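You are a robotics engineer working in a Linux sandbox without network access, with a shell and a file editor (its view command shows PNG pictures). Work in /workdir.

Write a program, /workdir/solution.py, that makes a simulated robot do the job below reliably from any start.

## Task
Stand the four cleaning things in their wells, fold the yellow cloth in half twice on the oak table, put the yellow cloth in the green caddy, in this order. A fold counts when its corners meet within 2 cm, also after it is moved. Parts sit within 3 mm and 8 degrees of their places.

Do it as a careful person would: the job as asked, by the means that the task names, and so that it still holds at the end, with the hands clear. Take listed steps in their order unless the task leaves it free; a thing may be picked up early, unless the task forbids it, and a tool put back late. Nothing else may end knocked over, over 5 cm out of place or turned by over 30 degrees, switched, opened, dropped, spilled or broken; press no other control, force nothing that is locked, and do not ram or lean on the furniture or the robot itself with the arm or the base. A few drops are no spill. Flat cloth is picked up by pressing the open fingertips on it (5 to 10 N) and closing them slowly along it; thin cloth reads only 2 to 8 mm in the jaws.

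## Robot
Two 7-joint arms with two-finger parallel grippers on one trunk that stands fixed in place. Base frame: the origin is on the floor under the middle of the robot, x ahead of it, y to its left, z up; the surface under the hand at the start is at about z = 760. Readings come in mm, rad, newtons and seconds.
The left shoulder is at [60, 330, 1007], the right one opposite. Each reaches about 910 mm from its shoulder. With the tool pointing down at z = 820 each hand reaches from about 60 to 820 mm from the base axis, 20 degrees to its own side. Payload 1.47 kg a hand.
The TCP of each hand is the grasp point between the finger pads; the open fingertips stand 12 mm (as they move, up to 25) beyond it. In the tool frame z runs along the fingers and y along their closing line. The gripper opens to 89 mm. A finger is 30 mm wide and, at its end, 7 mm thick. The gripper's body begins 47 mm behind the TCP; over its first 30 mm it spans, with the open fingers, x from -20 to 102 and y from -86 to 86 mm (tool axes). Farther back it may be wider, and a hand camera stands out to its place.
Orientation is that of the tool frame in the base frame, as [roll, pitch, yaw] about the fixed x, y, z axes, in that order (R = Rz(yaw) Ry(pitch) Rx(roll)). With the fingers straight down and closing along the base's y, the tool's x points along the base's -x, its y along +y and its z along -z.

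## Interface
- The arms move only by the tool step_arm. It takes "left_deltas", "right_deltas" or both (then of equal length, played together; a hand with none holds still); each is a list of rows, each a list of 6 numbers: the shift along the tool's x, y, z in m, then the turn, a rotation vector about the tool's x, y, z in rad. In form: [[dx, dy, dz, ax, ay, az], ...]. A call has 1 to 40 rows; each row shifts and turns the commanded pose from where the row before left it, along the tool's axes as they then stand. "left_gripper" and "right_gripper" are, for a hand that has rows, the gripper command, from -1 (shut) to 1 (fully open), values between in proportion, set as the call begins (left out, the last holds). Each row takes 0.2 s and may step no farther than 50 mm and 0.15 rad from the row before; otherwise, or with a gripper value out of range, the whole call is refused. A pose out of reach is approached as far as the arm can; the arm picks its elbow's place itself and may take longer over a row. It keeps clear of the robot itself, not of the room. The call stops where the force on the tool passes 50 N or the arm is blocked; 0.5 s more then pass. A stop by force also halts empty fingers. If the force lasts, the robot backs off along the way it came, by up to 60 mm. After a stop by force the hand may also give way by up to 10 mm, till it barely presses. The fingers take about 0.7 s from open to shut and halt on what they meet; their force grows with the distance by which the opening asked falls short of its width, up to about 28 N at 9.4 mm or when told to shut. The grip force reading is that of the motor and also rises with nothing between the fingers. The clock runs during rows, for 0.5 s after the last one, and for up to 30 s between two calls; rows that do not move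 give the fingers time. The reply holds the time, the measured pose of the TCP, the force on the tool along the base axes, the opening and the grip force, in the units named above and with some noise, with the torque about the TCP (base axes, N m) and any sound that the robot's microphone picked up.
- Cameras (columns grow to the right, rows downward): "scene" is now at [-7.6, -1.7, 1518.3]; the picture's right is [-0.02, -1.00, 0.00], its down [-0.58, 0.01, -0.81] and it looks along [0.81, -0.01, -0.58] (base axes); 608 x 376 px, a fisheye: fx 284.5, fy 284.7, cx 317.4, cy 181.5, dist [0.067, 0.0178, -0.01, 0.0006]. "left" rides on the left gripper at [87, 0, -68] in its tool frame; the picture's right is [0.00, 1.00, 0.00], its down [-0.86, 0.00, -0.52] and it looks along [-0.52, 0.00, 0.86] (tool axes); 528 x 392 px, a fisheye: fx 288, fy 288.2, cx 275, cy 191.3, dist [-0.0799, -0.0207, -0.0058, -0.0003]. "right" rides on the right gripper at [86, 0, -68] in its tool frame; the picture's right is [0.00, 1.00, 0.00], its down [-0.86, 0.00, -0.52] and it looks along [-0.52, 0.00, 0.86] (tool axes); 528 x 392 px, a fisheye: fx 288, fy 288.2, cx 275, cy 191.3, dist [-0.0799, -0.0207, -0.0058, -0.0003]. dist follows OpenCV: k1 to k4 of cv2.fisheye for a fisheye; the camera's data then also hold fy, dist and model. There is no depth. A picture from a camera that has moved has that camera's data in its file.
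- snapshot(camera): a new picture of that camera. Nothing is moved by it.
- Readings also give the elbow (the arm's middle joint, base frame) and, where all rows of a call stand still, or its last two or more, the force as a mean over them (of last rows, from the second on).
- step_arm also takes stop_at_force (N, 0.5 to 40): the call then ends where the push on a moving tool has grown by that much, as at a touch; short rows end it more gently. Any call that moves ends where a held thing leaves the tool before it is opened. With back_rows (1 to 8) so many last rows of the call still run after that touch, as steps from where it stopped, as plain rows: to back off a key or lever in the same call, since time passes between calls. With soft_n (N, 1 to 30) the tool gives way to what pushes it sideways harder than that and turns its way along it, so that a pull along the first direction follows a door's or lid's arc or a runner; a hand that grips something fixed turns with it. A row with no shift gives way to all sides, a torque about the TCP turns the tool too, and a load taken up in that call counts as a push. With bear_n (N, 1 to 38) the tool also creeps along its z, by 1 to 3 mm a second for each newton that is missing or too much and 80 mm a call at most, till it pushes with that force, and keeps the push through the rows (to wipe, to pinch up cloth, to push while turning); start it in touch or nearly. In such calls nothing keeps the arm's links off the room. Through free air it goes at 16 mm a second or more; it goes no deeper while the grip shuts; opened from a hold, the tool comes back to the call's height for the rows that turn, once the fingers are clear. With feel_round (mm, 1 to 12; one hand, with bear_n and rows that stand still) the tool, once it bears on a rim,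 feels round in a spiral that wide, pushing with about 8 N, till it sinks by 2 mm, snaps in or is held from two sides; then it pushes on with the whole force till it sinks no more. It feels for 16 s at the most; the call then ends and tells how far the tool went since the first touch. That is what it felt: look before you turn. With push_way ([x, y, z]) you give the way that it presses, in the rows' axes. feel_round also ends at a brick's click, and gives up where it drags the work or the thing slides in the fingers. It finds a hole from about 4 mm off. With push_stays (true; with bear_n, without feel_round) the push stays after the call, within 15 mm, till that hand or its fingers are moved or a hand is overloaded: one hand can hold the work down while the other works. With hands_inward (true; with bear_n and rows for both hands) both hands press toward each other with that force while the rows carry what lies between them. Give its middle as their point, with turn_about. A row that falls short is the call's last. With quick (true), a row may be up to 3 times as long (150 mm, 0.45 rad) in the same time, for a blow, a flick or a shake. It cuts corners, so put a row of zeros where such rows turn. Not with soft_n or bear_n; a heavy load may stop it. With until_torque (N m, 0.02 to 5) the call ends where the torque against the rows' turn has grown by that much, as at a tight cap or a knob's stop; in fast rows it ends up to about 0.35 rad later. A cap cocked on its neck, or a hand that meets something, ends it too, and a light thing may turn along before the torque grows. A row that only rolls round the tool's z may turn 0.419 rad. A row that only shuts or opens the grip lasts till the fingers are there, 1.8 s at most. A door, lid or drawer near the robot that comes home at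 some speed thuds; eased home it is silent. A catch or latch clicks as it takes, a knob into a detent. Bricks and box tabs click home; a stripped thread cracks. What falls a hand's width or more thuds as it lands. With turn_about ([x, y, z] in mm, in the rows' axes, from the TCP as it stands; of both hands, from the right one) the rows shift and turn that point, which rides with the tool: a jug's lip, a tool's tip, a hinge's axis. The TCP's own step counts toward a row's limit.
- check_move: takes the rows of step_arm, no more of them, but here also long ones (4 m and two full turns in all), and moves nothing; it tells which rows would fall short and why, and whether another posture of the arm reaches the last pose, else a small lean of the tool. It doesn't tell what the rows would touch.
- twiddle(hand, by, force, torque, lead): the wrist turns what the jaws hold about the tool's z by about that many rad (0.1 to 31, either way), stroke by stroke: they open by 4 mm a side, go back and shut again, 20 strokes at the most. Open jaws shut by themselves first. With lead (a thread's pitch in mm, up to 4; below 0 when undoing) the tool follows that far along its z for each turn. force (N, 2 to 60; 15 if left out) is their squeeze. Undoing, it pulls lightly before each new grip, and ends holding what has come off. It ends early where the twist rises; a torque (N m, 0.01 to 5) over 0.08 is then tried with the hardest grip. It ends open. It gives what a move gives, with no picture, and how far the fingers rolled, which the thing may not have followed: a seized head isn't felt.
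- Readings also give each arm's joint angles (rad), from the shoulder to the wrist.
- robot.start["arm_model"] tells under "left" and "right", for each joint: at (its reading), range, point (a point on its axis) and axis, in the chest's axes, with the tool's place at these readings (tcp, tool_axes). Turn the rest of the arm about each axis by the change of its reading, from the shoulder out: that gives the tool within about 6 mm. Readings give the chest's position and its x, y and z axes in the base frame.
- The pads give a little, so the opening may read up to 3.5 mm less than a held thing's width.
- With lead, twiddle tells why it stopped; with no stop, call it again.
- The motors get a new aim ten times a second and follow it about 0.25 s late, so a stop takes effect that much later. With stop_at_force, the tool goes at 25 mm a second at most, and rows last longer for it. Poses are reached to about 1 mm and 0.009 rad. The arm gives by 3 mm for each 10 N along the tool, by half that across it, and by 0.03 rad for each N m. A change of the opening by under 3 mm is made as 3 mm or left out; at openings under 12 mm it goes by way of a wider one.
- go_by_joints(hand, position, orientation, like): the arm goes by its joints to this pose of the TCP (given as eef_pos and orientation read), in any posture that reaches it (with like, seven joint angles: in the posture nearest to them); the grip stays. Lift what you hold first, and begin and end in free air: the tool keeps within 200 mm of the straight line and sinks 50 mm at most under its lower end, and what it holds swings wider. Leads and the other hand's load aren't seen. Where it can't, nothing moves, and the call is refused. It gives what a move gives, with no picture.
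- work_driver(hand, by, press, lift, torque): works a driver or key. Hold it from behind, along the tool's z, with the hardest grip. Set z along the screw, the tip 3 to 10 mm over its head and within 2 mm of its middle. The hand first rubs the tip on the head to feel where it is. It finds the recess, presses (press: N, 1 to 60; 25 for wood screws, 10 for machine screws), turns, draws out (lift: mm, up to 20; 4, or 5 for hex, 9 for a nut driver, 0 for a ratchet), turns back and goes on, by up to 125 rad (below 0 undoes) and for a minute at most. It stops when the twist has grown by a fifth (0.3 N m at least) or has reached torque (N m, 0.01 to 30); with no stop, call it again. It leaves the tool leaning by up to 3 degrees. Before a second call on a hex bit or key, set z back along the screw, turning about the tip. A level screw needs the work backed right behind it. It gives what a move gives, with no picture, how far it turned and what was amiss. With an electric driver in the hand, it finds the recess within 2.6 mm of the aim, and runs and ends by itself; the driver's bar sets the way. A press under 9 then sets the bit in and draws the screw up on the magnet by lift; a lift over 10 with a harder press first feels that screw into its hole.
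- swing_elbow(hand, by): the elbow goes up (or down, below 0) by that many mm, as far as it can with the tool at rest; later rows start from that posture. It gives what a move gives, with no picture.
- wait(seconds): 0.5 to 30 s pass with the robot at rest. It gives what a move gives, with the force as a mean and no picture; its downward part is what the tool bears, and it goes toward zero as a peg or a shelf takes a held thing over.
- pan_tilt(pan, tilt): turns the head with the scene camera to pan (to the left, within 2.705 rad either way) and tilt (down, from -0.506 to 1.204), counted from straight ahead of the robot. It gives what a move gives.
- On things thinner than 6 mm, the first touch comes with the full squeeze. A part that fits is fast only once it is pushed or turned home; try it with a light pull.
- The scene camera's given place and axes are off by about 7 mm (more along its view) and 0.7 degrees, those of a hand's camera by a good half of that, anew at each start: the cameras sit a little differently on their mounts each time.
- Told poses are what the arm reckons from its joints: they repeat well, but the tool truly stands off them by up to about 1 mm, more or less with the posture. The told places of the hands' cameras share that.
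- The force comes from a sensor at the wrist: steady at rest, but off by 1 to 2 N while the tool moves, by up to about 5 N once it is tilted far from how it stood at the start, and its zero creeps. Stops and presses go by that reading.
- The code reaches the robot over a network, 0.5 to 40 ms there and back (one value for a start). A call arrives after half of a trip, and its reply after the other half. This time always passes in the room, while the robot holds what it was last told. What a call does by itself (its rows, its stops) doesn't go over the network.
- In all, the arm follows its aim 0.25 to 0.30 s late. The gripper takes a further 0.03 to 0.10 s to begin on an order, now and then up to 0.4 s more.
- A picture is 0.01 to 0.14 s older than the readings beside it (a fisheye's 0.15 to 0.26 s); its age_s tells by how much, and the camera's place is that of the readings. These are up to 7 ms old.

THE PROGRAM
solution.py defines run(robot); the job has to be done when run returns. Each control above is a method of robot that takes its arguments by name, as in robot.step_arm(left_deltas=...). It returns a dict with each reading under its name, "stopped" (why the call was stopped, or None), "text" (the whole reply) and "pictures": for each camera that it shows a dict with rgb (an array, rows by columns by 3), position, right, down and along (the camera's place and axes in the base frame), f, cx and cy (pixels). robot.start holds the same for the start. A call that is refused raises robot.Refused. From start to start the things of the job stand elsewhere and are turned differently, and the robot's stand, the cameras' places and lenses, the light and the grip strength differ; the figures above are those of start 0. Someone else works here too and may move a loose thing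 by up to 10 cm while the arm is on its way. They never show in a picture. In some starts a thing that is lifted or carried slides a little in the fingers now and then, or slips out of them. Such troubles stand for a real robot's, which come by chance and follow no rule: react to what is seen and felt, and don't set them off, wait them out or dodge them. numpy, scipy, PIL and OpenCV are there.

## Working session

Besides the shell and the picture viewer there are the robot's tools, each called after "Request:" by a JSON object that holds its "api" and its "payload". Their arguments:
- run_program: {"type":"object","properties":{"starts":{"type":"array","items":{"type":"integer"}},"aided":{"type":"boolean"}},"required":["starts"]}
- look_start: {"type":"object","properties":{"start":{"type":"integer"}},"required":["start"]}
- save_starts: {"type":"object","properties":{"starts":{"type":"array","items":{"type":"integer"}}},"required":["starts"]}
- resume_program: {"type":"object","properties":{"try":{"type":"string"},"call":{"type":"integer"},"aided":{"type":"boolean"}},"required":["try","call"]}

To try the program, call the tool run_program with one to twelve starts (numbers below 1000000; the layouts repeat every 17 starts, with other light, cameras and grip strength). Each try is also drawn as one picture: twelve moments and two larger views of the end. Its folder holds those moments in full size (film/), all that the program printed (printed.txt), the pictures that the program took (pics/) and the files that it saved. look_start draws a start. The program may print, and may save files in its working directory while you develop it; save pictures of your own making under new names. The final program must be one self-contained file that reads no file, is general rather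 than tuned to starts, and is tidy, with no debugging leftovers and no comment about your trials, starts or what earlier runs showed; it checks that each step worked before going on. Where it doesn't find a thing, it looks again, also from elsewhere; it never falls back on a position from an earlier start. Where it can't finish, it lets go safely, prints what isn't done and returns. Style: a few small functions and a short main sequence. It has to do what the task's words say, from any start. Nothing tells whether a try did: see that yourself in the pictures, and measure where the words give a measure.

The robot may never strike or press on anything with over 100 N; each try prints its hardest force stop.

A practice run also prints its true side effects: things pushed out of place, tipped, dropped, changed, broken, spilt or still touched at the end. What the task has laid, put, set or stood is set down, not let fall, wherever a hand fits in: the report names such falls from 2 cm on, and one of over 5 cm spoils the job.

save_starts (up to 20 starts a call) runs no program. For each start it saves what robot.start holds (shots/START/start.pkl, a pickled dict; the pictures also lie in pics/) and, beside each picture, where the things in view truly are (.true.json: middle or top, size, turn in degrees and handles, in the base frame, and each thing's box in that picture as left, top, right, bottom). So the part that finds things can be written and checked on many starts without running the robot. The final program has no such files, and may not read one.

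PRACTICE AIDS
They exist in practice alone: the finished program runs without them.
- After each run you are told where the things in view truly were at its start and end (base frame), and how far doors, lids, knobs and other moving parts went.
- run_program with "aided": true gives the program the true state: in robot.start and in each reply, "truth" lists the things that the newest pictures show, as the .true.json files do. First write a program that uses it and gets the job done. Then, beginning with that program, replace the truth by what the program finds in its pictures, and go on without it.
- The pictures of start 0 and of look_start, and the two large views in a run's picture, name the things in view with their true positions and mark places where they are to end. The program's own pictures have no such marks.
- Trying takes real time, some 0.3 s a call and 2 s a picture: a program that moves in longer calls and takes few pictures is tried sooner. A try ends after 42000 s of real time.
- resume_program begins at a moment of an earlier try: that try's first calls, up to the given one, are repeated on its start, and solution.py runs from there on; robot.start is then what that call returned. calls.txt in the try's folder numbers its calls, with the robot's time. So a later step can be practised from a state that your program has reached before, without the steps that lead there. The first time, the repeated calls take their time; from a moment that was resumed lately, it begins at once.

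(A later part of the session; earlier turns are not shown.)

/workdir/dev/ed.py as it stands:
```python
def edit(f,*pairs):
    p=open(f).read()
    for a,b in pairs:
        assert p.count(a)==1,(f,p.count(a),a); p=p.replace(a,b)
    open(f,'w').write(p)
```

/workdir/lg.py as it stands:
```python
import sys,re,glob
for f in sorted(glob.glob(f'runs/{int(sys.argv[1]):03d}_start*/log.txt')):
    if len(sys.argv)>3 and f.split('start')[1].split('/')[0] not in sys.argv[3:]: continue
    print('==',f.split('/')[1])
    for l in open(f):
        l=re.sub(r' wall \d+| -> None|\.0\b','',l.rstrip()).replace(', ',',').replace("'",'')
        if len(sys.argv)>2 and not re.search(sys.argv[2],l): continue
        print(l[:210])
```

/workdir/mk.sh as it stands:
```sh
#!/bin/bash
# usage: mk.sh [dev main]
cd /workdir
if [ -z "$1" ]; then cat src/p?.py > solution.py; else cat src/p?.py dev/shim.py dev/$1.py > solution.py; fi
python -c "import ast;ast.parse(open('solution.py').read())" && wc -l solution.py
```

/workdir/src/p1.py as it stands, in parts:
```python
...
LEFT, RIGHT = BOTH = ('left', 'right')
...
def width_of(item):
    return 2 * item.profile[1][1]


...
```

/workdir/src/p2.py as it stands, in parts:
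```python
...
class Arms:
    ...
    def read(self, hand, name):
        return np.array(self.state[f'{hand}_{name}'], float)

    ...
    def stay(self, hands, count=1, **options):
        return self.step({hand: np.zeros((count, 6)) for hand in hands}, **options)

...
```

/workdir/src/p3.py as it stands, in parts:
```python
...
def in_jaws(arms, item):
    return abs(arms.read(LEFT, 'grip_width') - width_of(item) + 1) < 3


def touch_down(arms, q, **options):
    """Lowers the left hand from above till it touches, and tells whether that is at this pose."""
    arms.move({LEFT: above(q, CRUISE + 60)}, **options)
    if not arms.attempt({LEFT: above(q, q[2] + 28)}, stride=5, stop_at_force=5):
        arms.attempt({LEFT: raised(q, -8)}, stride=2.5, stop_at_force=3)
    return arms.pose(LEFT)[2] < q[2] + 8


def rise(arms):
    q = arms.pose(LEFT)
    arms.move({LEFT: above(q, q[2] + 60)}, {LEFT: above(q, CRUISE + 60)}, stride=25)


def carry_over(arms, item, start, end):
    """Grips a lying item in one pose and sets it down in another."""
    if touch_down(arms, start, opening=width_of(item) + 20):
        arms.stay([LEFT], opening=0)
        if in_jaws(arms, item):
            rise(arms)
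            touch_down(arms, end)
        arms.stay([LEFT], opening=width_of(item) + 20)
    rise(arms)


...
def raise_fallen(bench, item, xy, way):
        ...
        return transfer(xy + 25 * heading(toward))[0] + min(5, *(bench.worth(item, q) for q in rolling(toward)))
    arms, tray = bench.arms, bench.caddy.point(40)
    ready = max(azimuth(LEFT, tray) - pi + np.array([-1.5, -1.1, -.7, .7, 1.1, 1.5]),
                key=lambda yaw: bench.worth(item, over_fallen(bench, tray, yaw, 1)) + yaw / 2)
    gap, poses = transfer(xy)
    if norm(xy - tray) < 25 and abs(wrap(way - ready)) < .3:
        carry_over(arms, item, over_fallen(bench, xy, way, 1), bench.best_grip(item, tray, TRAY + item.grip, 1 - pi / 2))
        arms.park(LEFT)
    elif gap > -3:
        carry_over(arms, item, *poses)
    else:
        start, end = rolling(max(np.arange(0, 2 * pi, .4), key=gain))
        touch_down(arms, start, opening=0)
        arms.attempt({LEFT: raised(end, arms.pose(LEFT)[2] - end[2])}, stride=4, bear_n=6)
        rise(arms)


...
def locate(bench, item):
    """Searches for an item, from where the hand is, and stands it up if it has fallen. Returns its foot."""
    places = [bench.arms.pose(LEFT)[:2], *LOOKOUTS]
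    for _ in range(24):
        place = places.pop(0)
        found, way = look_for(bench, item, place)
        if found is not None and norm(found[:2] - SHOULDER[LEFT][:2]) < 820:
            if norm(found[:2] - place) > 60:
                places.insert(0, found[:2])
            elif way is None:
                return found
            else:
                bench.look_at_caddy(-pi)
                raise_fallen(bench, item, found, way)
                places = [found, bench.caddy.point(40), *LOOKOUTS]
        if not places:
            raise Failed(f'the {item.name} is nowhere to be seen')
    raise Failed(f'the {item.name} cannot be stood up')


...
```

Request:
{"api": "run_program", "payload": {"starts": [2,4,6,9,11,13,15,16], "aided": true}}

```text
start 2: the program ran to its end; ended at 998 s after 575 calls; force stops 0; side effects: none; picture: runs/054_start2/film.png
truly, at the start (base frame, mm): green caddy middle [591.0, 18.0, 773.0], turned -105.0 degrees; screen spray middle [544.0, 333.0, 818.0], turned 149.0 degrees; alcohol bottle middle [539.0, 224.0, 805.0], turned -149.0 degrees; swab tube middle [726.0, 286.0, 804.0], turned 84.0 degrees; lens brush middle [788.0, 270.0, 805.0], turned -53.0 degrees; yellow cloth middle [547.0, -363.0, 775.0], its own corners [[544.0, -278.0, 767.0], [511.0, -359.0, 761.0], [529.0, -490.0, 761.0], [638.0, -295.0, 761.0]], 29% lying open; green caddy top [584.0, -10.0, 764.0], turned -105.0 degrees
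truly, at the end (base frame, mm): green caddy middle [607.0, 17.0, 773.0], turned -103.0 degrees; screen spray middle [544.0, 333.0, 818.0], turned 149.0 degrees; alcohol bottle middle [571.0, 123.0, 815.0], turned -163.0 degrees; swab tube middle [596.0, 117.0, 809.0], turned -2.0 degrees; lens brush middle [549.0, 126.0, 810.0], turned -114.0 degrees; yellow cloth middle [547.0, -363.0, 775.0], its own corners [[544.0, -278.0, 767.0], [511.0, -359.0, 761.0], [529.0, -490.0, 761.0], [638.0, -295.0, 761.0]], 29% lying open; green caddy top [600.0, -11.0, 764.0], turned -103.0 degrees; mains connector middle [765.0, 23.0, 767.0], turned 0.0 degrees; cover screw middle [615.0, -788.0, 799.0], turned -94.0 degrees; cover screw middle [655.0, -791.0, 799.0], turned -94.0 degrees; fan tester switch middle [755.0, -92.0, 788.0], turned to -9.0 degrees (shut -9.0, open 9.0); parts dish middle [765.0, -640.0, 770.0], turned -90.0 degrees; fan tester middle [790.0, -100.0, 776.0], turned -90.0 degrees; brick cover middle [630.0, -865.0, 797.0], turned -94.0 degrees; cross screwdriver middle [505.0, -880.0, 775.0], turned -88.0 degrees; grey power brick middle [630.0, -865.0, 777.0], turned -94.0 degrees
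truly, parts that move: fan tester switch turns from -9 (shut) to 9 (open) degrees: -9 at the start, -9 to -9 on the way, -9 at the end; load switch turns from -9 (shut) to 9 (open) degrees: -9 at the start, -9 to -9 on the way, -9 at the end; current dial turns from 0 (shut) to 240 (open) degrees: -0 at the start, -0 to -0 on the way, -0 at the end; power block switch turns from -9 (shut) to 9 (open) degrees: -9 at the start, -9 to -9 on the way, -9 at the end
Not done: standing the cleaning things in their wells (the alcohol bottle cannot be picked up).

start 4: the program ran to its end; ended at 829 s after 445 calls; force stops 0; side effects: none; picture: runs/054_start4/film.png
truly, at the start (base frame, mm): green caddy middle [454.0, 161.0, 773.0], turned -90.0 degrees; screen spray middle [701.0, 235.0, 818.0], turned 43.0 degrees; alcohol bottle middle [397.0, 371.0, 805.0], turned -63.0 degrees; swab tube middle [456.0, 377.0, 804.0], turned -136.0 degrees; lens brush middle [696.0, 388.0, 805.0], turned -99.0 degrees; yellow cloth middle [473.0, -270.0, 777.0], its own corners [[504.0, -208.0, 761.0], [432.0, -256.0, 761.0], [405.0, -385.0, 761.0], [579.0, -250.0, 761.0]], 27% lying open; green caddy top [454.0, 132.0, 764.0], turned -90.0 degrees; mains connector middle [665.0, 123.0, 767.0], turned 0.0 degrees; fan tester switch middle [655.0, 8.0, 788.0], turned to -9.0 degrees (shut -9.0, open 9.0); fan tester middle [690.0, 0.0, 776.0], turned -90.0 degrees; load switch middle [779.0, 131.0, 818.0], turned to -9.0 degrees (shut -9.0, open 9.0)
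truly, at the end (base frame, mm): green caddy middle [466.0, 160.0, 773.0], turned -90.0 degrees; screen spray middle [532.0, 254.0, 822.0], turned 55.0 degrees; alcohol bottle middle [476.0, 255.0, 809.0], turned 3.0 degrees; swab tube middle [429.0, 254.0, 808.0], turned -37.0 degrees; lens brush middle [388.0, 254.0, 809.0], turned 9.0 degrees; yellow cloth middle [473.0, -270.0, 777.0], its own corners [[504.0, -208.0, 761.0], [432.0, -256.0, 761.0], [405.0, -385.0, 761.0], [579.0, -250.0, 761.0]], 27% lying open; green caddy top [466.0, 131.0, 764.0], turned -90.0 degrees; cover screw middle [515.0, -688.0, 799.0], turned -94.0 degrees; cover screw middle [555.0, -691.0, 799.0], turned -94.0 degrees; parts dish middle [665.0, -540.0, 770.0], turned -90.0 degrees; brick cover middle [530.0, -765.0, 797.0], turned -94.0 degrees; mains connector middle [665.0, 123.0, 767.0], turned 0.0 degrees; grey power brick middle [530.0, -765.0, 777.0], turned -94.0 degrees; fan tester switch middle [655.0, 8.0, 788.0], turned to -9.0 degrees (shut -9.0, open 9.0); fan tester middle [690.0, 0.0, 776.0], turned -90.0 degrees; cross screwdriver middle [405.0, -780.0, 775.0], turned -88.0 degrees
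truly, parts that move: fan tester switch turns from -9 (shut) to 9 (open) degrees: -9 at the start, -9 to -9 on the way, -9 at the end; load switch turns from -9 (shut) to 9 (open) degrees: -9 at the start, -9 to -9 on the way, -9 at the end; current dial turns from 0 (shut) to 240 (open) degrees: -0 at the start, -0 to -0 on the way, -0 at the end; power block switch turns from -9 (shut) to 9 (open) degrees: -9 at the start, -9 to -9 on the way, -9 at the end
Done.

start 6: the program ran to its end; ended at 335 s after 180 calls; force stops 0; side effects: none; picture: runs/054_start6/film.png
truly, at the start (base frame, mm): green caddy middle [534.0, 80.0, 773.0], turned -98.0 degrees; screen spray middle [402.0, 386.0, 818.0], turned -33.0 degrees; alcohol bottle middle [500.0, 369.0, 805.0], turned 42.0 degrees; swab tube middle [550.0, 303.0, 804.0], turned 35.0 degrees; lens brush middle [695.0, 321.0, 805.0], turned -124.0 degrees; yellow cloth middle [468.0, -270.0, 774.0], its own corners [[474.0, -204.0, 768.0], [436.0, -270.0, 761.0], [483.0, -402.0, 761.0], [534.0, -187.0, 761.0]], 27% lying open; green caddy top [529.0, 51.0, 764.0], turned -98.0 degrees; fan tester switch middle [705.0, -42.0, 788.0], turned to -9.0 degrees (shut -9.0, open 9.0); fan tester middle [740.0, -50.0, 776.0], turned -90.0 degrees; mains connector middle [715.0, 74.0, 767.0], turned 0.0 degrees; fan tester battery middle [782.0, -50.0, 771.0], turned -90.0 degrees; current dial middle [827.0, 23.0, 825.0], turned to -0.0 degrees (shut 0.0, open 240.0)
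truly, at the end (base frame, mm): green caddy middle [534.0, 80.0, 773.0], turned -98.0 degrees; screen spray middle [402.0, 386.0, 818.0], turned -33.0 degrees; alcohol bottle middle [500.0, 369.0, 805.0], turned 42.0 degrees; lens brush middle [526.0, 38.0, 809.0], turned 155.0 degrees; yellow cloth middle [468.0, -270.0, 774.0], its own corners [[474.0, -204.0, 768.0], [436.0, -270.0, 761.0], [483.0, -402.0, 761.0], [534.0, -187.0, 761.0]], 27% lying open; oak table top [920.0, -420.0, 760.0], turned -90.0 degrees; green caddy top [529.0, 51.0, 764.0], turned -98.0 degrees; cover screw middle [565.0, -738.0, 799.0], turned -94.0 degrees; cover screw middle [605.0, -741.0, 799.0], turned -94.0 degrees; parts dish middle [715.0, -590.0, 770.0], turned -90.0 degrees; fan tester switch middle [705.0, -42.0, 788.0], turned to -9.0 degrees (shut -9.0, open 9.0); tumbler lid middle [1011.0, -254.0, 949.0], turned -90.0 degrees; current dial middle [827.0, 23.0, 825.0], turned to -0.0 degrees (shut 0.0, open 240.0); fan tester middle [740.0, -50.0, 776.0], turned -90.0 degrees; fan tester battery middle [782.0, -50.0, 771.0], turned -90.0 degrees; brick cover middle [580.0, -815.0, 797.0], turned -94.0 degrees
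truly, parts that move: fan tester switch turns from -9 (shut) to 9 (open) degrees: -9 at the start, -9 to -9 on the way, -9 at the end; current dial turns from 0 (shut) to 240 (open) degrees: -0 at the start, -0 to -0 on the way, -0 at the end; load switch turns from -9 (shut) to 9 (open) degrees: -9 at the start, -9 to -9 on the way, -9 at the end; power block switch turns from -9 (shut) to 9 (open) degrees: -9 at the start, -9 to -9 on the way, -9 at the end
Not done: standing the cleaning things in their wells (the lens brush is nowhere to be seen).

start 9: the program ran to its end; ended at 385 s after 221 calls; force stops 0; side effects: none; picture: runs/054_start9/film.png
truly, at the start (base frame, mm): green caddy middle [589.0, 88.0, 773.0], turned -104.0 degrees; screen spray middle [508.0, 404.0, 818.0], turned 110.0 degrees; alcohol bottle middle [564.0, 286.0, 805.0], turned -66.0 degrees; swab tube middle [493.0, 274.0, 804.0], turned 23.0 degrees; lens brush middle [748.0, 409.0, 805.0], turned -86.0 degrees; yellow cloth middle [632.0, -227.0, 776.0], its own corners [[601.0, -157.0, 761.0], [595.0, -242.0, 761.0], [652.0, -354.0, 775.0], [689.0, -143.0, 761.0]], 26% lying open; green caddy top [582.0, 60.0, 764.0], turned -104.0 degrees; fan tester switch middle [755.0, 8.0, 788.0], turned to -9.0 degrees (shut -9.0, open 9.0); fan tester middle [790.0, 0.0, 776.0], turned -90.0 degrees
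truly, at the end (base frame, mm): green caddy middle [591.0, 87.0, 773.0], turned -104.0 degrees; screen spray middle [508.0, 404.0, 818.0], turned 110.0 degrees; yellow cloth middle [632.0, -227.0, 776.0], its own corners [[601.0, -157.0, 761.0], [595.0, -242.0, 761.0], [652.0, -354.0, 775.0], [689.0, -143.0, 761.0]], 26% lying open; oak table top [970.0, -370.0, 760.0], turned -90.0 degrees; cover screw middle [615.0, -688.0, 799.0], turned -94.0 degrees; cover screw middle [655.0, -691.0, 799.0], turned -94.0 degrees; brick cover middle [630.0, -765.0, 797.0], turned -94.0 degrees; cross screwdriver middle [505.0, -780.0, 775.0], turned -88.0 degrees; grey power brick middle [630.0, -765.0, 777.0], turned -94.0 degrees; fan tester switch middle [755.0, 8.0, 788.0], turned to -9.0 degrees (shut -9.0, open 9.0); parts dish middle [765.0, -540.0, 770.0], turned -90.0 degrees; fan tester middle [790.0, 0.0, 776.0], turned -90.0 degrees; tumbler lid middle [1061.0, -204.0, 949.0], turned -90.0 degrees; cross screwdriver middle [953.0, -211.0, 773.0], turned -29.0 degrees; fan tester battery middle [832.0, 0.0, 771.0], turned -90.0 degrees; base cover middle [891.0, -319.0, 800.0], turned -94.0 degrees
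truly, parts that move: fan tester switch turns from -9 (shut) to 9 (open) degrees: -9 at the start, -9 to -9 on the way, -9 at the end; current dial turns from 0 (shut) to 240 (open) degrees: -0 at the start, -0 to -0 on the way, -0 at the end; load switch turns from -9 (shut) to 9 (open) degrees: -9 at the start, -9 to -9 on the way, -9 at the end
Not done: standing the cleaning things in their wells (the swab tube is nowhere to be seen).

start 11: the program ran to its end; ended at 431 s after 241 calls; force stops 0; side effects: none; picture: runs/054_start11/film.png
truly, at the start (base frame, mm): green caddy middle [575.0, 162.0, 773.0], turned 114.0 degrees; screen spray middle [506.0, 408.0, 818.0], turned -118.0 degrees; alcohol bottle middle [600.0, 359.0, 805.0], turned -151.0 degrees; swab tube middle [781.0, 446.0, 804.0], turned 82.0 degrees; lens brush middle [683.0, 392.0, 805.0], turned -90.0 degrees; yellow cloth middle [594.0, -161.0, 776.0], its own corners [[600.0, -96.0, 771.0], [562.0, -157.0, 761.0], [595.0, -280.0, 761.0], [678.0, -93.0, 761.0]], 25% lying open; green caddy top [563.0, 188.0, 764.0], turned 114.0 degrees
truly, at the end (base frame, mm): green caddy middle [575.0, 162.0, 773.0], turned 114.0 degrees; screen spray middle [552.0, 49.0, 822.0], turned 172.0 degrees; alcohol bottle middle [639.0, 84.0, 800.0], turned -60.0 degrees; swab tube middle [781.0, 446.0, 804.0], turned 82.0 degrees; lens brush middle [683.0, 392.0, 805.0], turned -90.0 degrees; yellow cloth middle [594.0, -161.0, 776.0], its own corners [[600.0, -96.0, 771.0], [562.0, -157.0, 761.0], [595.0, -280.0, 761.0], [678.0, -93.0, 761.0]], 25% lying open; green caddy top [563.0, 188.0, 764.0], turned 114.0 degrees; cover screw middle [615.0, -688.0, 799.0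], turned -94.0 degrees; cover screw middle [655.0, -691.0, 799.0], turned -94.0 degrees; fan tester switch middle [755.0, 8.0, 788.0], turned to -9.0 degrees (shut -9.0, open 9.0); fan tester middle [790.0, 0.0, 776.0], turned -90.0 degrees; brick cover middle [630.0, -765.0, 797.0], turned -94.0 degrees; cross screwdriver middle [505.0, -780.0, 775.0], turned -88.0 degrees; fan tester battery middle [832.0, 0.0, 771.0], turned -90.0 degrees; grey power brick middle [630.0, -765.0, 777.0], turned -94.0 degrees; current dial middle [877.0, 73.0, 825.0], turned to -0.0 degrees (shut 0.0, open 240.0)
truly, parts that move: fan tester switch turns from -9 (shut) to 9 (open) degrees: -9 at the start, -9 to -9 on the way, -9 at the end; current dial turns from 0 (shut) to 240 (open) degrees: -0 at the start, -0 to -0 on the way, -0 at the end; load switch turns from -9 (shut) to 9 (open) degrees: -9 at the start, -9 to -9 on the way, -9 at the end
Not done: standing the cleaning things in their wells (the alcohol bottle is nowhere to be seen).

start 13: the program ran to its end; ended at 268 s after 157 calls; force stops 0; side effects: cc swabs on the floor; picture: runs/054_start13/film.png
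truly, at the start (base frame, mm): green caddy middle [546.0, 8.0, 773.0], turned -89.0 degrees; screen spray middle [439.0, 278.0, 818.0], turned 171.0 degrees; alcohol bottle middle [774.0, 129.0, 805.0], turned 175.0 degrees; swab tube middle [584.0, 246.0, 804.0], turned 39.0 degrees; lens brush middle [687.0, 153.0, 805.0], turned -61.0 degrees; yellow cloth middle [590.0, -317.0, 776.0], its own corners [[612.0, -248.0, 761.0], [553.0, -302.0, 761.0], [550.0, -438.0, 761.0], [698.0, -287.0, 761.0]], 27% lying open; green caddy top [546.0, -21.0, 764.0], turned -89.0 degrees; fan tester switch middle [705.0, -92.0, 788.0], turned to -9.0 degrees (shut -9.0, open 9.0); fan tester middle [740.0, -100.0, 776.0], turned -90.0 degrees; mains connector middle [715.0, 23.0, 767.0], turned 0.0 degrees; fan tester battery middle [782.0, -100.0, 771.0], turned -90.0 degrees
truly, at the end (base frame, mm): green caddy middle [547.0, 8.0, 773.0], turned -89.0 degrees; alcohol bottle middle [774.0, 129.0, 805.0], turned 175.0 degrees; lens brush middle [467.0, 100.0, 809.0], turned 72.0 degrees; yellow cloth middle [590.0, -317.0, 776.0], its own corners [[612.0, -248.0, 761.0], [553.0, -302.0, 761.0], [550.0, -438.0, 761.0], [698.0, -287.0, 761.0]], 27% lying open; oak table top [920.0, -470.0, 760.0], turned -90.0 degrees; green caddy top [547.0, -21.0, 764.0], turned -89.0 degrees; current dial middle [827.0, -27.0, 825.0], turned to -0.0 degrees (shut 0.0, open 240.0); fan tester switch middle [705.0, -92.0, 788.0], turned to -9.0 degrees (shut -9.0, open 9.0); parts dish middle [715.0, -640.0, 770.0], turned -90.0 degrees; cover screw middle [565.0, -788.0, 799.0], turned -94.0 degrees; fan tester middle [740.0, -100.0, 776.0], turned -90.0 degrees; fan tester battery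 middle [782.0, -100.0, 771.0], turned -90.0 degrees; cover screw middle [605.0, -791.0, 799.0], turned -94.0 degrees; load switch middle [829.0, 31.0, 818.0], turned to -9.0 degrees (shut -9.0, open 9.0); tumbler lid middle [1011.0, -304.0, 949.0], turned -90.0 degrees; load tester middle [864.0, 0.0, 789.0], turned -90.0 degrees
truly, parts that move: fan tester switch turns from -9 (shut) to 9 (open) degrees: -9 at the start, -9 to -9 on the way, -9 at the end; load switch turns from -9 (shut) to 9 (open) degrees: -9 at the start, -9 to -9 on the way, -9 at the end; current dial turns from 0 (shut) to 240 (open) degrees: -0 at the start, -0 to -0 on the way, -0 at the end; power block switch turns from -9 (shut) to 9 (open) degrees: -9 at the start, -9 to -9 on the way, -9 at the end
Not done: standing the cleaning things in their wells (the swab tube is nowhere to be seen).

start 15: the program ran to its end; ended at 178 s after 105 calls; force stops 0; side effects: cc brush on the floor; picture: runs/054_start15/film.png
truly, at the start (base frame, mm): green caddy middle [571.0, 46.0, 773.0], turned -87.0 degrees; screen spray middle [623.0, 341.0, 818.0], turned 77.0 degrees; alcohol bottle middle [567.0, 255.0, 805.0], turned 153.0 degrees; swab tube middle [761.0, 267.0, 804.0], turned -140.0 degrees; lens brush middle [802.0, 322.0, 805.0], turned -115.0 degrees; yellow cloth middle [579.0, -235.0, 776.0], its own corners [[555.0, -160.0, 761.0], [535.0, -248.0, 761.0], [624.0, -363.0, 761.0], [650.0, -136.0, 761.0]], 29% lying open; green caddy top [573.0, 17.0, 764.0], turned -87.0 degrees; fan tester switch middle [755.0, -42.0, 788.0], turned to -9.0 degrees (shut -9.0, open 9.0); fan tester middle [790.0, -50.0, 776.0], turned -90.0 degrees
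truly, at the end (base frame, mm): green caddy middle [571.0, 46.0, 773.0], turned -87.0 degrees; screen spray middle [623.0, 341.0, 818.0], turned 77.0 degrees; swab tube middle [761.0, 267.0, 804.0], turned -140.0 degrees; yellow cloth middle [579.0, -235.0, 776.0], its own corners [[555.0, -160.0, 761.0], [535.0, -248.0, 761.0], [624.0, -363.0, 761.0], [650.0, -136.0, 761.0]], 29% lying open; oak table top [970.0, -420.0, 760.0], turned -90.0 degrees; green caddy top [573.0, 17.0, 764.0], turned -87.0 degrees; cover screw middle [615.0, -738.0, 799.0], turned -94.0 degrees; cover screw middle [655.0, -741.0, 799.0], turned -94.0 degrees; fan tester switch middle [755.0, -42.0, 788.0], turned to -9.0 degrees (shut -9.0, open 9.0); fan tester middle [790.0, -50.0, 776.0], turned -90.0 degrees; parts dish middle [765.0, -590.0, 770.0], turned -90.0 degrees; current dial middle [877.0, 23.0, 825.0], turned to -0.0 degrees (shut 0.0, open 240.0); fan tester battery middle [832.0, -50.0, 771.0], turned -90.0 degrees; brick cover middle [630.0, -815.0, 797.0], turned -94.0 degrees; cross screwdriver middle [505.0, -830.0, 775.0], turned -88.0 degrees; cross screwdriver middle [953.0, -261.0, 773.0], turned -29.0 degrees
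truly, parts that move: fan tester switch turns from -9 (shut) to 9 (open) degrees: -9 at the start, -9 to -9 on the way, -9 at the end; load switch turns from -9 (shut) to 9 (open) degrees: -9 at the start, -9 to -9 on the way, -9 at the end; current dial turns from 0 (shut) to 240 (open) degrees: -0 at the start, -0 to -0 on the way, -0 at the end; power block switch turns from -9 (shut) to 9 (open) degrees: -9 at the start, -9 to -9 on the way, -9 at the end
Not done: standing the cleaning things in their wells (the lens brush is nowhere to be seen).

start 16: the program ran to its end; ended at 183 s after 106 calls; force stops 0; side effects: cc brush on the floor; picture: runs/054_start16/film.png
truly, at the start (base frame, mm): green caddy middle [585.0, 153.0, 773.0], turned -90.0 degrees; screen spray middle [722.0, 419.0, 818.0], turned 24.0 degrees; alcohol bottle middle [572.0, 388.0, 805.0], turned 172.0 degrees; swab tube middle [737.0, 303.0, 804.0], turned 143.0 degrees; lens brush middle [657.0, 381.0, 805.0], turned -113.0 degrees; yellow cloth middle [564.0, -162.0, 775.0], its own corners [[593.0, -96.0, 765.0], [531.0, -148.0, 761.0], [517.0, -283.0, 761.0], [671.0, -125.0, 761.0]], 29% lying open; green caddy top [585.0, 124.0, 764.0], turned -90.0 degrees; fan tester switch middle [755.0, 8.0, 788.0], turned to -9.0 degrees (shut -9.0, open 9.0)
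truly, at the end (base frame, mm): green caddy middle [585.0, 153.0, 773.0], turned -90.0 degrees; screen spray middle [722.0, 419.0, 818.0], turned 24.0 degrees; alcohol bottle middle [572.0, 388.0, 805.0], turned 172.0 degrees; swab tube middle [737.0, 303.0, 804.0], turned 143.0 degrees; lens brush middle [559.0, 183.0, 10.0], turned -104.0 degrees; yellow cloth middle [564.0, -162.0, 775.0], its own corners [[593.0, -96.0, 765.0], [531.0, -148.0, 761.0], [517.0, -283.0, 761.0], [671.0, -125.0, 761.0]], 29% lying open; oak table top [970.0, -370.0, 760.0], turned -90.0 degrees; cover screw middle [615.0, -688.0, 799.0], turned -94.0 degrees; cover screw middle [655.0, -691.0, 799.0], turned -94.0 degrees; brick cover middle [630.0, -765.0, 797.0], turned -94.0 degrees; cross screwdriver middle [505.0, -780.0, 775.0], turned -88.0 degrees; grey power brick middle [630.0, -765.0, 777.0], turned -94.0 degrees; fan tester switch middle [755.0, 8.0, 788.0], turned to -9.0 degrees (shut -9.0, open 9.0); parts dish middle [765.0, -540.0, 770.0], turned -90.0 degrees; fan tester middle [790.0, 0.0, 776.0], turned -90.0 degrees; tumbler lid middle [1061.0, -204.0, 949.0], turned -90.0 degrees
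truly, parts that move: fan tester switch turns from -9 (shut) to 9 (open) degrees: -9 at the start, -9 to -9 on the way, -9 at the end; current dial turns from 0 (shut) to 240 (open) degrees: -0 at the start, -0 to -0 on the way, -0 at the end; load switch turns from -9 (shut) to 9 (open) degrees: -9 at the start, -9 to -9 on the way, -9 at the end
Not done: standing the cleaning things in their wells (the lens brush is nowhere to be seen).
```

```bash
cd /workdir; python lg.py 54 'DROP|look_for|raise|locate|carry|XX|EXC|in_well' | cut -c1-170
```

```text
== 054_start11
DROP screen spray way0.2 [535.5,314.5,997.1]
in_well screen spray -> False T [513,435,777] 91 167 c 39 t 57.6
look_for screen spray -> [None,None] T [513,435,777] 91 167 c 48 t 71.3
look_for screen spray -> [[516.1,446.4,760],None] T [513,435,777] 91 167 c 57 t 87.7
locate screen spray -> [516.1,446.4,760] T [513,435,777] 91 167 c 57 t 87.7
look_for screen spray -> [[515.8,449.9],1.28] T [513,435,777] 91 167 c 69 t 106.1
carry_over screen spray T [575,205,781] 91 -62 c 82 t 147.2
raise_fallen screen spray T [575,205,781] 91 -62 c 82 t 147.2
look_for screen spray -> [None,None] T [575,205,781] 91 -62 c 91 t 159.6
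look_for screen spray -> [[559,196.3],3.6] T [575,205,781] 91 -62 c 100 t 176.1
carry_over screen spray T [549,200,822] 0 -173 c 113 t 210.4
raise_fallen screen spray T [549,200,822] 0 -173 c 115 t 215.2
look_for screen spray -> [[548.9,198.8,764],None] T [549,200,822] 0 -173 c 124 t 228.2
locate screen spray -> [548.9,198.8,764] T [549,200,822] 0 -173 c 124 t 228.2
in_well screen spray -> True T [552,49,822] 0 172 c 143 t 257
DROP alcohol bottle well0.8 [601.2,73.2,954.5]
in_well alcohol bottle -> False T [639,84,800] 91 -60 c 158 t 279.1
look_for alcohol bottle -> [None,None] T [639,84,800] 91 -60 c 167 t 293.9
look_for alcohol bottle -> [None,None] T [639,84,800] 91 -60 c 176 t 310.5
look_for alcohol bottle -> [None,None] T [639,84,800] 91 -60 c 185 t 327.3
look_for alcohol bottle -> [[654,90],0.48] T [639,84,800] 91 -60 c 194 t 344.8
look_for alcohol bottle -> [None,None] T [639,84,800] 91 -60 c 203 t 361.4
look_for alcohol bottle -> [None,None] T [639,84,800] 91 -60 c 212 t 377.9
look_for alcohol bottle -> [None,None] T [639,84,800] 91 -60 c 221 t 394.4
look_for alcohol bottle -> [[648,88],0.56] T [639,84,800] 91 -60 c 230 t 411.8
look_for alcohol bottle -> [None,None] T [639,84,800] 91 -60 c 239 t 428.4
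XX locate Failed(the alcohol bottle is nowhere to be seen) line [654] l[684.3,-67,1041] F[0.5,1.1,-0.7] w0 r[540.4,-559.8,1000] F[0,0.9,-0.9] w0 T [639,84,800] 91 -60 c 2
XX pick_item Failed(the alcohol bottle is nowhere to be seen) line [665,654] l[684.3,-67,1041] F[0.5,1.1,-0.7] w0 r[540.4,-559.8,1000] F[0,0.9,-0.9] w0 T [639,84,800] 91 
XX stand_items Failed(the alcohol bottle is nowhere to be seen) line [741,1393,730,665,654] l[684.3,-67,1041] F[0.5,1.1,-0.7] w0 r[540.4,-559.8,1000] F[0,0.9,-0.9] w0 c 2
== 054_start13
DROP lens brush tray [546.3,53.8,987.8]
in_well lens brush -> False T [548,49,809] 0 72 c 40 t 69
look_for lens brush -> [[548.2,49.4,764],None] T [548,49,809] 0 72 c 49 t 82.8
look_for lens brush -> [[548.3,48.9,764],None] T [548,49,809] 0 72 c 58 t 99.6
locate lens brush -> [548.3,48.9,764] T [548,49,809] 0 72 c 58 t 99.6
in_well lens brush -> True T [467,100,809] 0 72 c 77 t 129.3
DROP swab tube well0.2 [508.9,102.6,1023.7]
in_well swab tube -> False T [495,633,12] 90 -155 c 92 t 149.3
look_for swab tube -> [None,None] T [495,633,12] 90 -155 c 101 t 163.1
look_for swab tube -> [None,None] T [495,633,12] 90 -155 c 110 t 179.9
look_for swab tube -> [None,None] T [495,633,12] 90 -155 c 119 t 196.6
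look_for swab tube -> [None,None] T [495,633,12] 90 -155 c 128 t 213.2
look_for swab tube -> [None,None] T [495,633,12] 90 -155 c 137 t 231.6
look_for swab tube -> [None,None] T [495,633,12] 90 -155 c 146 t 248.2
look_for swab tube -> [None,None] T [495,633,12] 90 -155 c 155 t 265.3
XX locate Failed(the swab tube is nowhere to be seen) line [654] l[747.5,-148.7,1072.1] F[0.2,-0.2,0.3] w0 r[540.4,-559.7,1000] F[-0.2,0.1,-0.2] w0 T [495,633,12] 90 -155
XX pick_item Failed(the swab tube is nowhere to be seen) line [665,654] l[747.5,-148.7,1072.1] F[0.2,-0.2,0.3] w0 r[540.4,-559.7,1000] F[-0.2,0.1,-0.2] w0 T [495,633,12] 
XX stand_items Failed(the swab tube is nowhere to be seen) line [741,1393,730,665,654] l[747.5,-148.7,1072.1] F[0.2,-0.2,0.3] w0 r[540.4,-559.7,1000] F[-0.2,0.1,-0.2] w0 
== 054_start15
DROP lens brush well0.3 [490.7,130.9,995.1]
in_well lens brush -> False T [305,36,10] 89 -77 c 40 t 61
look_for lens brush -> [None,None] T [305,36,10] 89 -77 c 49 t 74.7
look_for lens brush -> [None,None] T [305,36,10] 89 -77 c 58 t 91.2
look_for lens brush -> [None,None] T [305,36,10] 89 -77 c 67 t 107.8
look_for lens brush -> [None,None] T [305,36,10] 89 -77 c 76 t 125.2
look_for lens brush -> [None,None] T [305,36,10] 89 -77 c 85 t 141.9
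look_for lens brush -> [None,None] T [305,36,10] 89 -77 c 94 t 158.2
look_for lens brush -> [None,None] T [305,36,10] 89 -77 c 103 t 175.2
XX locate Failed(the lens brush is nowhere to be seen) line [654] l[746.8,-148.4,1072] F[0.1,-0.3,-0.8] w0 r[540.5,-559.7,1000] F[0.4,0.1,0] w0 T [305,36,10] 89 -77 c 103
XX pick_item Failed(the lens brush is nowhere to be seen) line [665,654] l[746.8,-148.4,1072] F[0.1,-0.3,-0.8] w0 r[540.5,-559.7,1000] F[0.4,0.1,0] w0 T [305,36,10] 89 -7
XX stand_items Failed(the lens brush is nowhere to be seen) line [741,1393,730,665,654] l[746.8,-148.4,1072] F[0.1,-0.3,-0.8] w0 r[540.5,-559.7,1000] F[0.4,0.1,0] w0 c 10
== 054_start16
DROP lens brush well0.5 [507.3,248.1,978.3]
in_well lens brush -> False T [559,183,10] 89 -104 c 41 t 66.3
look_for lens brush -> [None,None] T [559,183,10] 89 -104 c 50 t 80.1
look_for lens brush -> [None,None] T [559,183,10] 89 -104 c 59 t 96.6
look_for lens brush -> [None,None] T [559,183,10] 89 -104 c 68 t 113.2
look_for lens brush -> [None,None] T [559,183,10] 89 -104 c 77 t 130.6
look_for lens brush -> [None,None] T [559,183,10] 89 -104 c 86 t 147.2
look_for lens brush -> [None,None] T [559,183,10] 89 -104 c 95 t 163.5
look_for lens brush -> [None,None] T [559,183,10] 89 -104 c 104 t 180.4
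XX locate Failed(the lens brush is nowhere to be seen) line [654] l[747.6,-147.7,1072.1] F[0.3,1.7,-1.3] w0 r[540.2,-560,1000.2] F[0.1,0.2,0.1] w0 T [559,183,10] 89 -104 
XX pick_item Failed(the lens brush is nowhere to be seen) line [665,654] l[747.6,-147.7,1072.1] F[0.3,1.7,-1.3] w0 r[540.2,-560,1000.2] F[0.1,0.2,0.1] w0 T [559,183,10] 8
XX stand_items Failed(the lens brush is nowhere to be seen) line [741,1393,730,665,654] l[747.6,-147.7,1072.1] F[0.3,1.7,-1.3] w0 r[540.2,-560,1000.2] F[0.1,0.2,0.1] w0 c
== 054_start2
DROP lens brush tray [598.4,55.2,990]
in_well lens brush -> False T [601,58,809] 0 -104 c 39 t 58.4
look_for lens brush -> [[602.8,57,764],None] T [601,58,809] 0 -104 c 48 t 72
look_for lens brush -> [[601.9,57,764],None] T [601,58,809] 0 -104 c 57 t 88.5
locate lens brush -> [601.9,57,764] T [601,58,809] 0 -104 c 57 t 88.5
in_well lens brush -> True T [541,129,809] 0 -117 c 84 t 127.4
DROP swab tube tray [605,56.6,997.4]
in_well swab tube -> False T [539,16,776] 90 41 c 98 t 147.5
look_for swab tube -> [[526.2,29.4],2.24] T [539,16,776] 90 41 c 107 t 161.1
carry_over swab tube T [539,16,776] 90 41 c 114 t 177.9
raise_fallen swab tube T [539,16,776] 90 41 c 114 t 177.9
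look_for swab tube -> [[526.2,29.4],2.24] T [539,16,776] 90 41 c 123 t 189.9
carry_over swab tube T [539,16,776] 90 41 c 130 t 207.1
raise_fallen swab tube T [539,16,776] 90 41 c 130 t 207.1
look_for swab tube -> [[526.2,29.4],2.24] T [539,16,776] 90 41 c 139 t 218.8
carry_over swab tube T [539,15,776] 90 41 c 146 t 235.9
raise_fallen swab tube T [539,15,776] 90 41 c 146 t 235.9
look_for swab tube -> [[526.2,29.4],2.24] T [539,15,776] 90 41 c 155 t 247.7
carry_over swab tube T [539,15,776] 90 41 c 162 t 265.1
raise_fallen swab tube T [539,15,776] 90 41 c 162 t 265.1
look_for swab tube -> [[528.2,29.4],2.24] T [539,15,776] 90 41 c 171 t 277.1
carry_over swab tube T [539,16,776] 90 41 c 178 t 294.5
raise_fallen swab tube T [539,16,776] 90 41 c 178 t 294.5
look_for swab tube -> [[526.2,29.4],2.24] T [539,16,776] 90 41 c 187 t 306.1
carry_over swab tube T [539,16,776] 90 41 c 194 t 323.2
raise_fallen swab tube T [539,16,776] 90 41 c 194 t 323.2
look_for swab tube -> [[526.2,29.4],2.24] T [539,16,776] 90 41 c 203 t 334.8
carry_over swab tube T [539,15,776] 90 41 c 210 t 352.3
raise_fallen swab tube T [539,15,776] 90 41 c 210 t 352.3
look_for swab tube -> [[528.2,29.4],2.24] T [539,15,776] 90 41 c 219 t 364.2
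carry_over swab tube T [539,15,776] 90 41 c 226 t 381.4
raise_fallen swab tube T [539,15,776] 90 41 c 226 t 381.4
look_for swab tube -> [[526.2,29.4],2.24] T [539,15,776] 90 41 c 235 t 393.1
carry_over swab tube T [539,15,776] 90 41 c 242 t 410.2
raise_fallen swab tube T [539,15,776] 90 41 c 242 t 410.2
look_for swab tube -> [[526.2,29.4],2.24] T [539,15,776] 90 41 c 251 t 421.8
carry_over swab tube T [539,15,776] 90 41 c 258 t 439
raise_fallen swab tube T [539,15,776] 90 41 c 258 t 439
look_for swab tube -> [[526.2,29.4],2.32] T [539,15,776] 90 41 c 267 t 450.7
carry_over swab tube T [539,15,776] 90 41 c 274 t 467.8
raise_fallen swab tube T [539,15,776] 90 41 c 274 t 467.8
look_for swab tube -> [[528.2,29.4],2.24] T [539,15,776] 90 41 c 283 t 480.1
carry_over swab tube T [538,16,776] 90 41 c 290 t 498
raise_fallen swab tube T [538,16,776] 90 41 c 290 t 498
look_for swab tube -> [[524.2,29.4],2.24] T [538,16,776] 90 41 c 299 t 509.9
carry_over swab tube T [538,16,776] 90 41 c 306 t 527.1
raise_fallen swab tube T [538,16,776] 90 41 c 306 t 527.1
look_for swab tube -> [[524.2,29.4],2.32] T [538,16,776] 90 41 c 315 t 538.9
raise_fallen swab tube T [554,8,776] 90 42 c 323 t 558.6
look_for swab tube -> [[540.2,21.4],2.32] T [554,8,776] 90 42 c 332 t 571.3
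carry_over swab tube T [607,-27,776] 90 97 c 345 t 606.7
raise_fallen swab tube T [607,-27,776] 90 97 c 345 t 606.7
look_for swab tube -> [[590.2,-34.6],3.28] T [608,-32,776] 90 96 c 354 t 619.7
look_for swab tube -> [[588.2,-36.6],3.28] T [609,-38,776] 90 96 c 363 t 635.7
carry_over swab tube T [603,-9,808] 0 -24 c 376 t 669.4
raise_fallen swab tube T [603,-9,808] 0 -24 c 378 t 674.1
look_for swab tube -> [[604.4,-10,764],None] T [603,-9,808] 0 -24 c 387 t 685.6
locate swab tube -> [604.4,-10,764] T [603,-9,808] 0 -24 c 387 t 685.6
in_well swab tube -> True T [593,118,808] 0 -4 c 406 t 713.2
DROP alcohol bottle way0.3 [568.5,158.7,977.4]
in_well alcohol bottle -> False T [571,123,815] 71 -163 c 420 t 732.8
look_for alcohol bottle -> [None,None] T [571,123,815] 71 -163 c 429 t 746.2
look_for alcohol bottle -> [None,None] T [571,123,815] 71 -163 c 438 t 764.1
look_for alcohol bottle -> [[560.4,93.2,764],None] T [571,123,815] 71 -163 c 447 t 780.4
look_for alcohol bottle -> [[559.3,88,764],None] T [571,123,815] 71 -163 c 456 t 796.6
locate alcohol bottle -> [559.3,88,764] T [571,123,815] 71 -163 c 456 t 796.6
look_for alcohol bottle -> [[560.7,95.7,764],None] T [571,123,815] 71 -163 c 468 t 816.1
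locate alcohol bottle -> [560.7,95.7,764] T [571,123,815] 71 -163 c 468 t 816.1
look_for alcohol bottle -> [None,None] T [571,123,815] 71 -163 c 480 t 834.6
look_for alcohol bottle -> [None,None] T [571,123,815] 71 -163 c 489 t 850.9
look_for alcohol bottle -> [None,None] T [571,123,815] 71 -163 c 498 t 867.7
look_for alcohol bottle -> [None,None] T [571,123,815] 71 -163 c 507 t 885.2
look_for alcohol bottle -> [None,None] T [571,123,815] 71 -163 c 516 t 903.2
look_for alcohol bottle -> [[568.6,98.3,764],None] T [571,123,815] 71 -163 c 525 t 919.5
look_for alcohol bottle -> [[564.1,97.2,764],None] T [571,123,815] 71 -163 c 534 t 935.7
locate alcohol bottle -> [564.1,97.2,764] T [571,123,815] 71 -163 c 534 t 935.7
look_for alcohol bottle -> [[567,95.4,764],None] T [571,123,815] 71 -163 c 546 t 953.7
locate alcohol bottle -> [567,95.4,764] T [571,123,815] 71 -163 c 546 t 953.7
look_for alcohol bottle -> [[563,96.2,764],None] T [571,123,815] 71 -163 c 558 t 971.8
locate alcohol bottle -> [563,96.2,764] T [571,123,815] 71 -163 c 558 t 971.8
look_for alcohol bottle -> [[566.9,95.8,764],None] T [571,123,815] 71 -163 c 570 t 990.5
locate alcohol bottle -> [566.9,95.8,764] T [571,123,815] 71 -163 c 570 t 990.5
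XX pick_item Failed(the alcohol bottle cannot be picked up) line [683] l[565.9,94.6,919.9] F[-0.7,0.1,0] w49.5 r[540.4,-560,999.9] F[0.3,1.2,-0.7] w0 T [571,123,815] 71 -
XX stand_items Failed(the alcohol bottle cannot be picked up) line [741,1393,730,683] l[565.9,94.6,919.9] F[-0.7,0.1,0] w49.5 r[540.4,-560,999.9] F[0.3,1.2,-0.7] w0 c 573
== 054_start4
DROP lens brush way0.8 [488.2,227.2,985.9]
in_well lens brush -> False T [553,456,770] 89 107 c 40 t 71.4
look_for lens brush -> [None,None] T [553,456,770] 89 107 c 49 t 85.1
look_for lens brush -> [[548,454],3.44] T [553,456,770] 89 107 c 58 t 101.6
carry_over lens brush T [458,121,774] 89 102 c 71 t 138.2
raise_fallen lens brush T [458,121,774] 89 102 c 71 t 138.2
look_for lens brush -> [None,None] T [458,121,774] 89 102 c 80 t 152
look_for lens brush -> [[455.6,120.8],3.36] T [458,121,774] 89 102 c 89 t 169
carry_over lens brush T [476,104,774] 89 92 c 103 t 205.4
raise_fallen lens brush T [476,104,774] 89 92 c 105 t 210.2
look_for lens brush -> [[471.6,102.8],3.2] T [476,104,774] 89 92 c 114 t 221.4
carry_over lens brush T [456,121,774] 89 100 c 127 t 254.3
raise_fallen lens brush T [456,121,774] 89 100 c 127 t 254.3
look_for lens brush -> [[453.6,120.8],3.36] T [456,121,774] 89 100 c 136 t 267.7
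carry_over lens brush T [439,129,809] 0 19 c 149 t 303.2
raise_fallen lens brush T [439,129,809] 0 19 c 151 t 308.2
look_for lens brush -> [[439.9,128.6,764],None] T [439,129,809] 0 19 c 160 t 319.4
locate lens brush -> [439.9,128.6,764] T [439,129,809] 0 19 c 160 t 319.4
in_well lens brush -> True T [380,254,809] 0 6 c 203 t 382.1
DROP swab tube way0.9 [457.3,200.3,1000.6]
in_well swab tube -> False T [440,77,776] 90 -47 c 217 t 399.8
look_for swab tube -> [[427.9,60.8],3.92] T [442,75,776] 90 -47 c 226 t 414.8
look_for swab tube -> [[429.9,60.8],3.92] T [442,75,776] 90 -47 c 235 t 431.5
raise_fallen swab tube T [446,101,776] 90 -46 c 243 t 453.6
look_for swab tube -> [[435.9,82.8],3.92] T [451,95,776] 90 -46 c 252 t 469.7
carry_over swab tube T [477,133,776] 90 -76 c 265 t 505.1
raise_fallen swab tube T [477,133,776] 90 -76 c 265 t 505.1
look_for swab tube -> [[459.9,128.8],3.36] T [477,133,776] 90 -76 c 274 t 518.8
carry_over swab tube T [448,134,808] 0 -71 c 287 t 553.1
raise_fallen swab tube T [448,134,808] 0 -71 c 289 t 557.8
look_for swab tube -> [[449.4,133.6,764],None] T [448,134,808] 0 -71 c 298 t 569.2
locate swab tube -> [449.4,133.6,764] T [448,134,808] 0 -71 c 298 t 569.2
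in_well swab tube -> True T [427,262,808] 0 -38 c 317 t 597.6
DROP alcohol bottle tray [468.1,203.4,994.9]
in_well alcohol bottle -> False T [507,129,779] 90 128 c 331 t 616
look_for alcohol bottle -> [[500,123],3.76] T [507,129,779] 90 128 c 340 t 631
look_for alcohol bottle -> [[500,123],3.76] T [507,129,779] 90 128 c 349 t 647.1
carry_over alcohol bottle T [479,132,779] 90 106 c 361 t 678.2
raise_fallen alcohol bottle T [479,132,779] 90 106 c 361 t 678.2
look_for alcohol bottle -> [[468,129],3.36] T [479,132,779] 90 106 c 370 t 692.4
carry_over alcohol bottle T [455,125,809] 0 -16 c 383 t 726.6
raise_fallen alcohol bottle T [455,125,809] 0 -16 c 385 t 730.7
look_for alcohol bottle -> [None,None] T [455,125,809] 0 -16 c 394 t 742.1
look_for alcohol bottle -> [[456,124.3,764],None] T [455,125,809] 0 -16 c 403 t 758.3
locate alcohol bottle -> [456,124.3,764] T [455,125,809] 0 -16 c 403 t 758.3
in_well alcohol bottle -> True T [476,255,809] 0 3 c 422 t 786.9
DROP screen spray well0.9 [533.1,257.6,964.7]
in_well screen spray -> True T [532,254,822] 0 55 c 443 t 821.3
== 054_start6
DROP lens brush way0.2 [648.6,260.1,966.7]
in_well lens brush -> False T [732,305,770] 89 -69 c 40 t 67.7
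look_for lens brush -> [None,None] T [732,305,770] 89 -69 c 49 t 82.1
look_for lens brush -> [None,None] T [732,305,770] 89 -69 c 58 t 98.5
look_for lens brush -> [None,None] T [732,305,770] 89 -69 c 67 t 115.4
look_for lens brush -> [None,None] T [732,305,770] 89 -69 c 76 t 132.6
look_for lens brush -> [[736,306],0.4] T [732,305,770] 89 -69 c 85 t 149.7
look_for lens brush -> [[736,306],0.4] T [732,305,770] 89 -69 c 94 t 166
carry_over lens brush T [527,39,809] 179 154 c 106 t 199
raise_fallen lens brush T [527,39,809] 179 154 c 106 t 199
look_for lens brush -> [None,None] T [526,38,809] 180 155 c 115 t 213.4
look_for lens brush -> [None,None] T [526,38,809] 180 155 c 124 t 230.3
look_for lens brush -> [None,None] T [526,38,809] 180 155 c 133 t 247.3
look_for lens brush -> [None,None] T [526,38,809] 180 155 c 142 t 263.8
look_for lens brush -> [None,None] T [526,38,809] 180 155 c 151 t 282.3
look_for lens brush -> [None,None] T [526,38,809] 180 155 c 160 t 299.1
look_for lens brush -> [None,None] T [526,38,809] 180 155 c 169 t 315.6
look_for lens brush -> [None,None] T [526,38,809] 180 155 c 178 t 332.7
XX locate Failed(the lens brush is nowhere to be seen) line [654] l[747.6,-148,1071.8] F[-0.3,2.3,0.7] w0 r[540.2,-560,999.9] F[-0.1,-0.4,-0.3] w0 T [526,38,809] 180 155 
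XX pick_item Failed(the lens brush is nowhere to be seen) line [665,654] l[747.6,-148,1071.8] F[-0.3,2.3,0.7] w0 r[540.2,-560,999.9] F[-0.1,-0.4,-0.3] w0 T [526,38,809] 1
XX stand_items Failed(the lens brush is nowhere to be seen) line [741,1393,730,665,654] l[747.6,-148,1071.8] F[-0.3,2.3,0.7] w0 r[540.2,-560,999.9] F[-0.1,-0.4,-0.3] w0 c
== 054_start9
DROP lens brush way0.7 [634.4,196.5,982.1]
in_well lens brush -> False T [627,3,774] 89 129 c 39 t 59.5
look_for lens brush -> [[620,2.6],3.84] T [627,3,774] 89 129 c 48 t 73.2
look_for lens brush -> [[622,2.6],3.84] T [627,3,774] 89 129 c 57 t 89.5
carry_over lens brush T [589,52,774] 89 102 c 70 t 126.3
raise_fallen lens brush T [589,52,774] 89 102 c 70 t 126.3
look_for lens brush -> [[586,50.6],3.36] T [589,52,774] 89 102 c 79 t 139
carry_over lens brush T [575,66,809] 0 54 c 92 t 173.8
raise_fallen lens brush T [575,66,809] 0 54 c 94 t 178.5
look_for lens brush -> [[576.1,65.6,764],None] T [575,66,809] 0 54 c 103 t 189.7
locate lens brush -> [576.1,65.6,764] T [575,66,809] 0 54 c 103 t 189.7
in_well lens brush -> True T [539,197,809] 0 22 c 138 t 243.8
DROP swab tube well0.6 [575.5,184.9,985.9]
in_well swab tube -> False T [571,201,830] 0 111 c 156 t 268.5
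look_for swab tube -> [None,None] T [571,201,830] 0 111 c 165 t 280
look_for swab tube -> [None,None] T [571,201,830] 0 111 c 174 t 297.5
look_for swab tube -> [None,None] T [571,201,830] 0 111 c 183 t 314.3
look_for swab tube -> [None,None] T [571,201,830] 0 111 c 192 t 332
look_for swab tube -> [None,None] T [571,201,830] 0 111 c 201 t 348.5
look_for swab tube -> [None,None] T [571,201,830] 0 111 c 210 t 365.2
look_for swab tube -> [None,None] T [571,201,830] 0 111 c 219 t 382.2
XX locate Failed(the swab tube is nowhere to be seen) line [654] l[746.7,-147.9,1071.7] F[0.2,0,0] w0 r[540.1,-560,1000.2] F[-0.1,0.2,-0.1] w0 T [571,201,830] 0 111 c 219
XX pick_item Failed(the swab tube is nowhere to be seen) line [665,654] l[746.7,-147.9,1071.7] F[0.2,0,0] w0 r[540.1,-560,1000.2] F[-0.1,0.2,-0.1] w0 T [571,201,830] 0 11
XX stand_items Failed(the swab tube is nowhere to be seen) line [741,1393,730,665,654] l[746.7,-147.9,1071.7] F[0.2,0,0] w0 r[540.1,-560,1000.2] F[-0.1,0.2,-0.1] w0 c 219
```

```bash
cd /workdir; cat dev/ed.py; python - <<'E'
exec(open('dev/ed.py').read())
edit('src/p3.py',
('''    """Grips a lying item in one pose and sets it down in another."""
    if touch_down(arms, start, opening=width_of(item) + 20):
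        arms.stay([LEFT], opening=0)
        if in_jaws(arms, item):
            rise(arms)
            touch_down(arms, end)
        arms.stay([LEFT], opening=width_of(item) + 20)
    rise(arms)
''','''    """Grips a lying item in one pose and sets it down in another. Tells whether it could be gripped."""
    if touch_down(arms, start, opening=width_of(item) + 20):
        arms.stay([LEFT], opening=0)
    gripped = in_jaws(arms, item)
    if gripped:
        rise(arms)
        touch_down(arms, end)
    arms.stay([LEFT], opening=width_of(item) + 20)
    rise(arms)
    return gripped
'''),
('''    elif gap > -3:
        carry_over(arms, item, *poses)
    else:
''','''    elif gap < -3 or not carry_over(arms, item, *poses):
'''),
('''            if norm(found[:2] - place) > 60:''','''            if norm(found[:2] - place) > 100:'''))
E
./mk.sh m4
```

```text
def edit(f,*pairs):
    p=open(f).read()
    for a,b in pairs:
        assert p.count(a)==1,(f,p.count(a),a); p=p.replace(a,b)
    open(f,'w').write(p)
1379 solution.py
```

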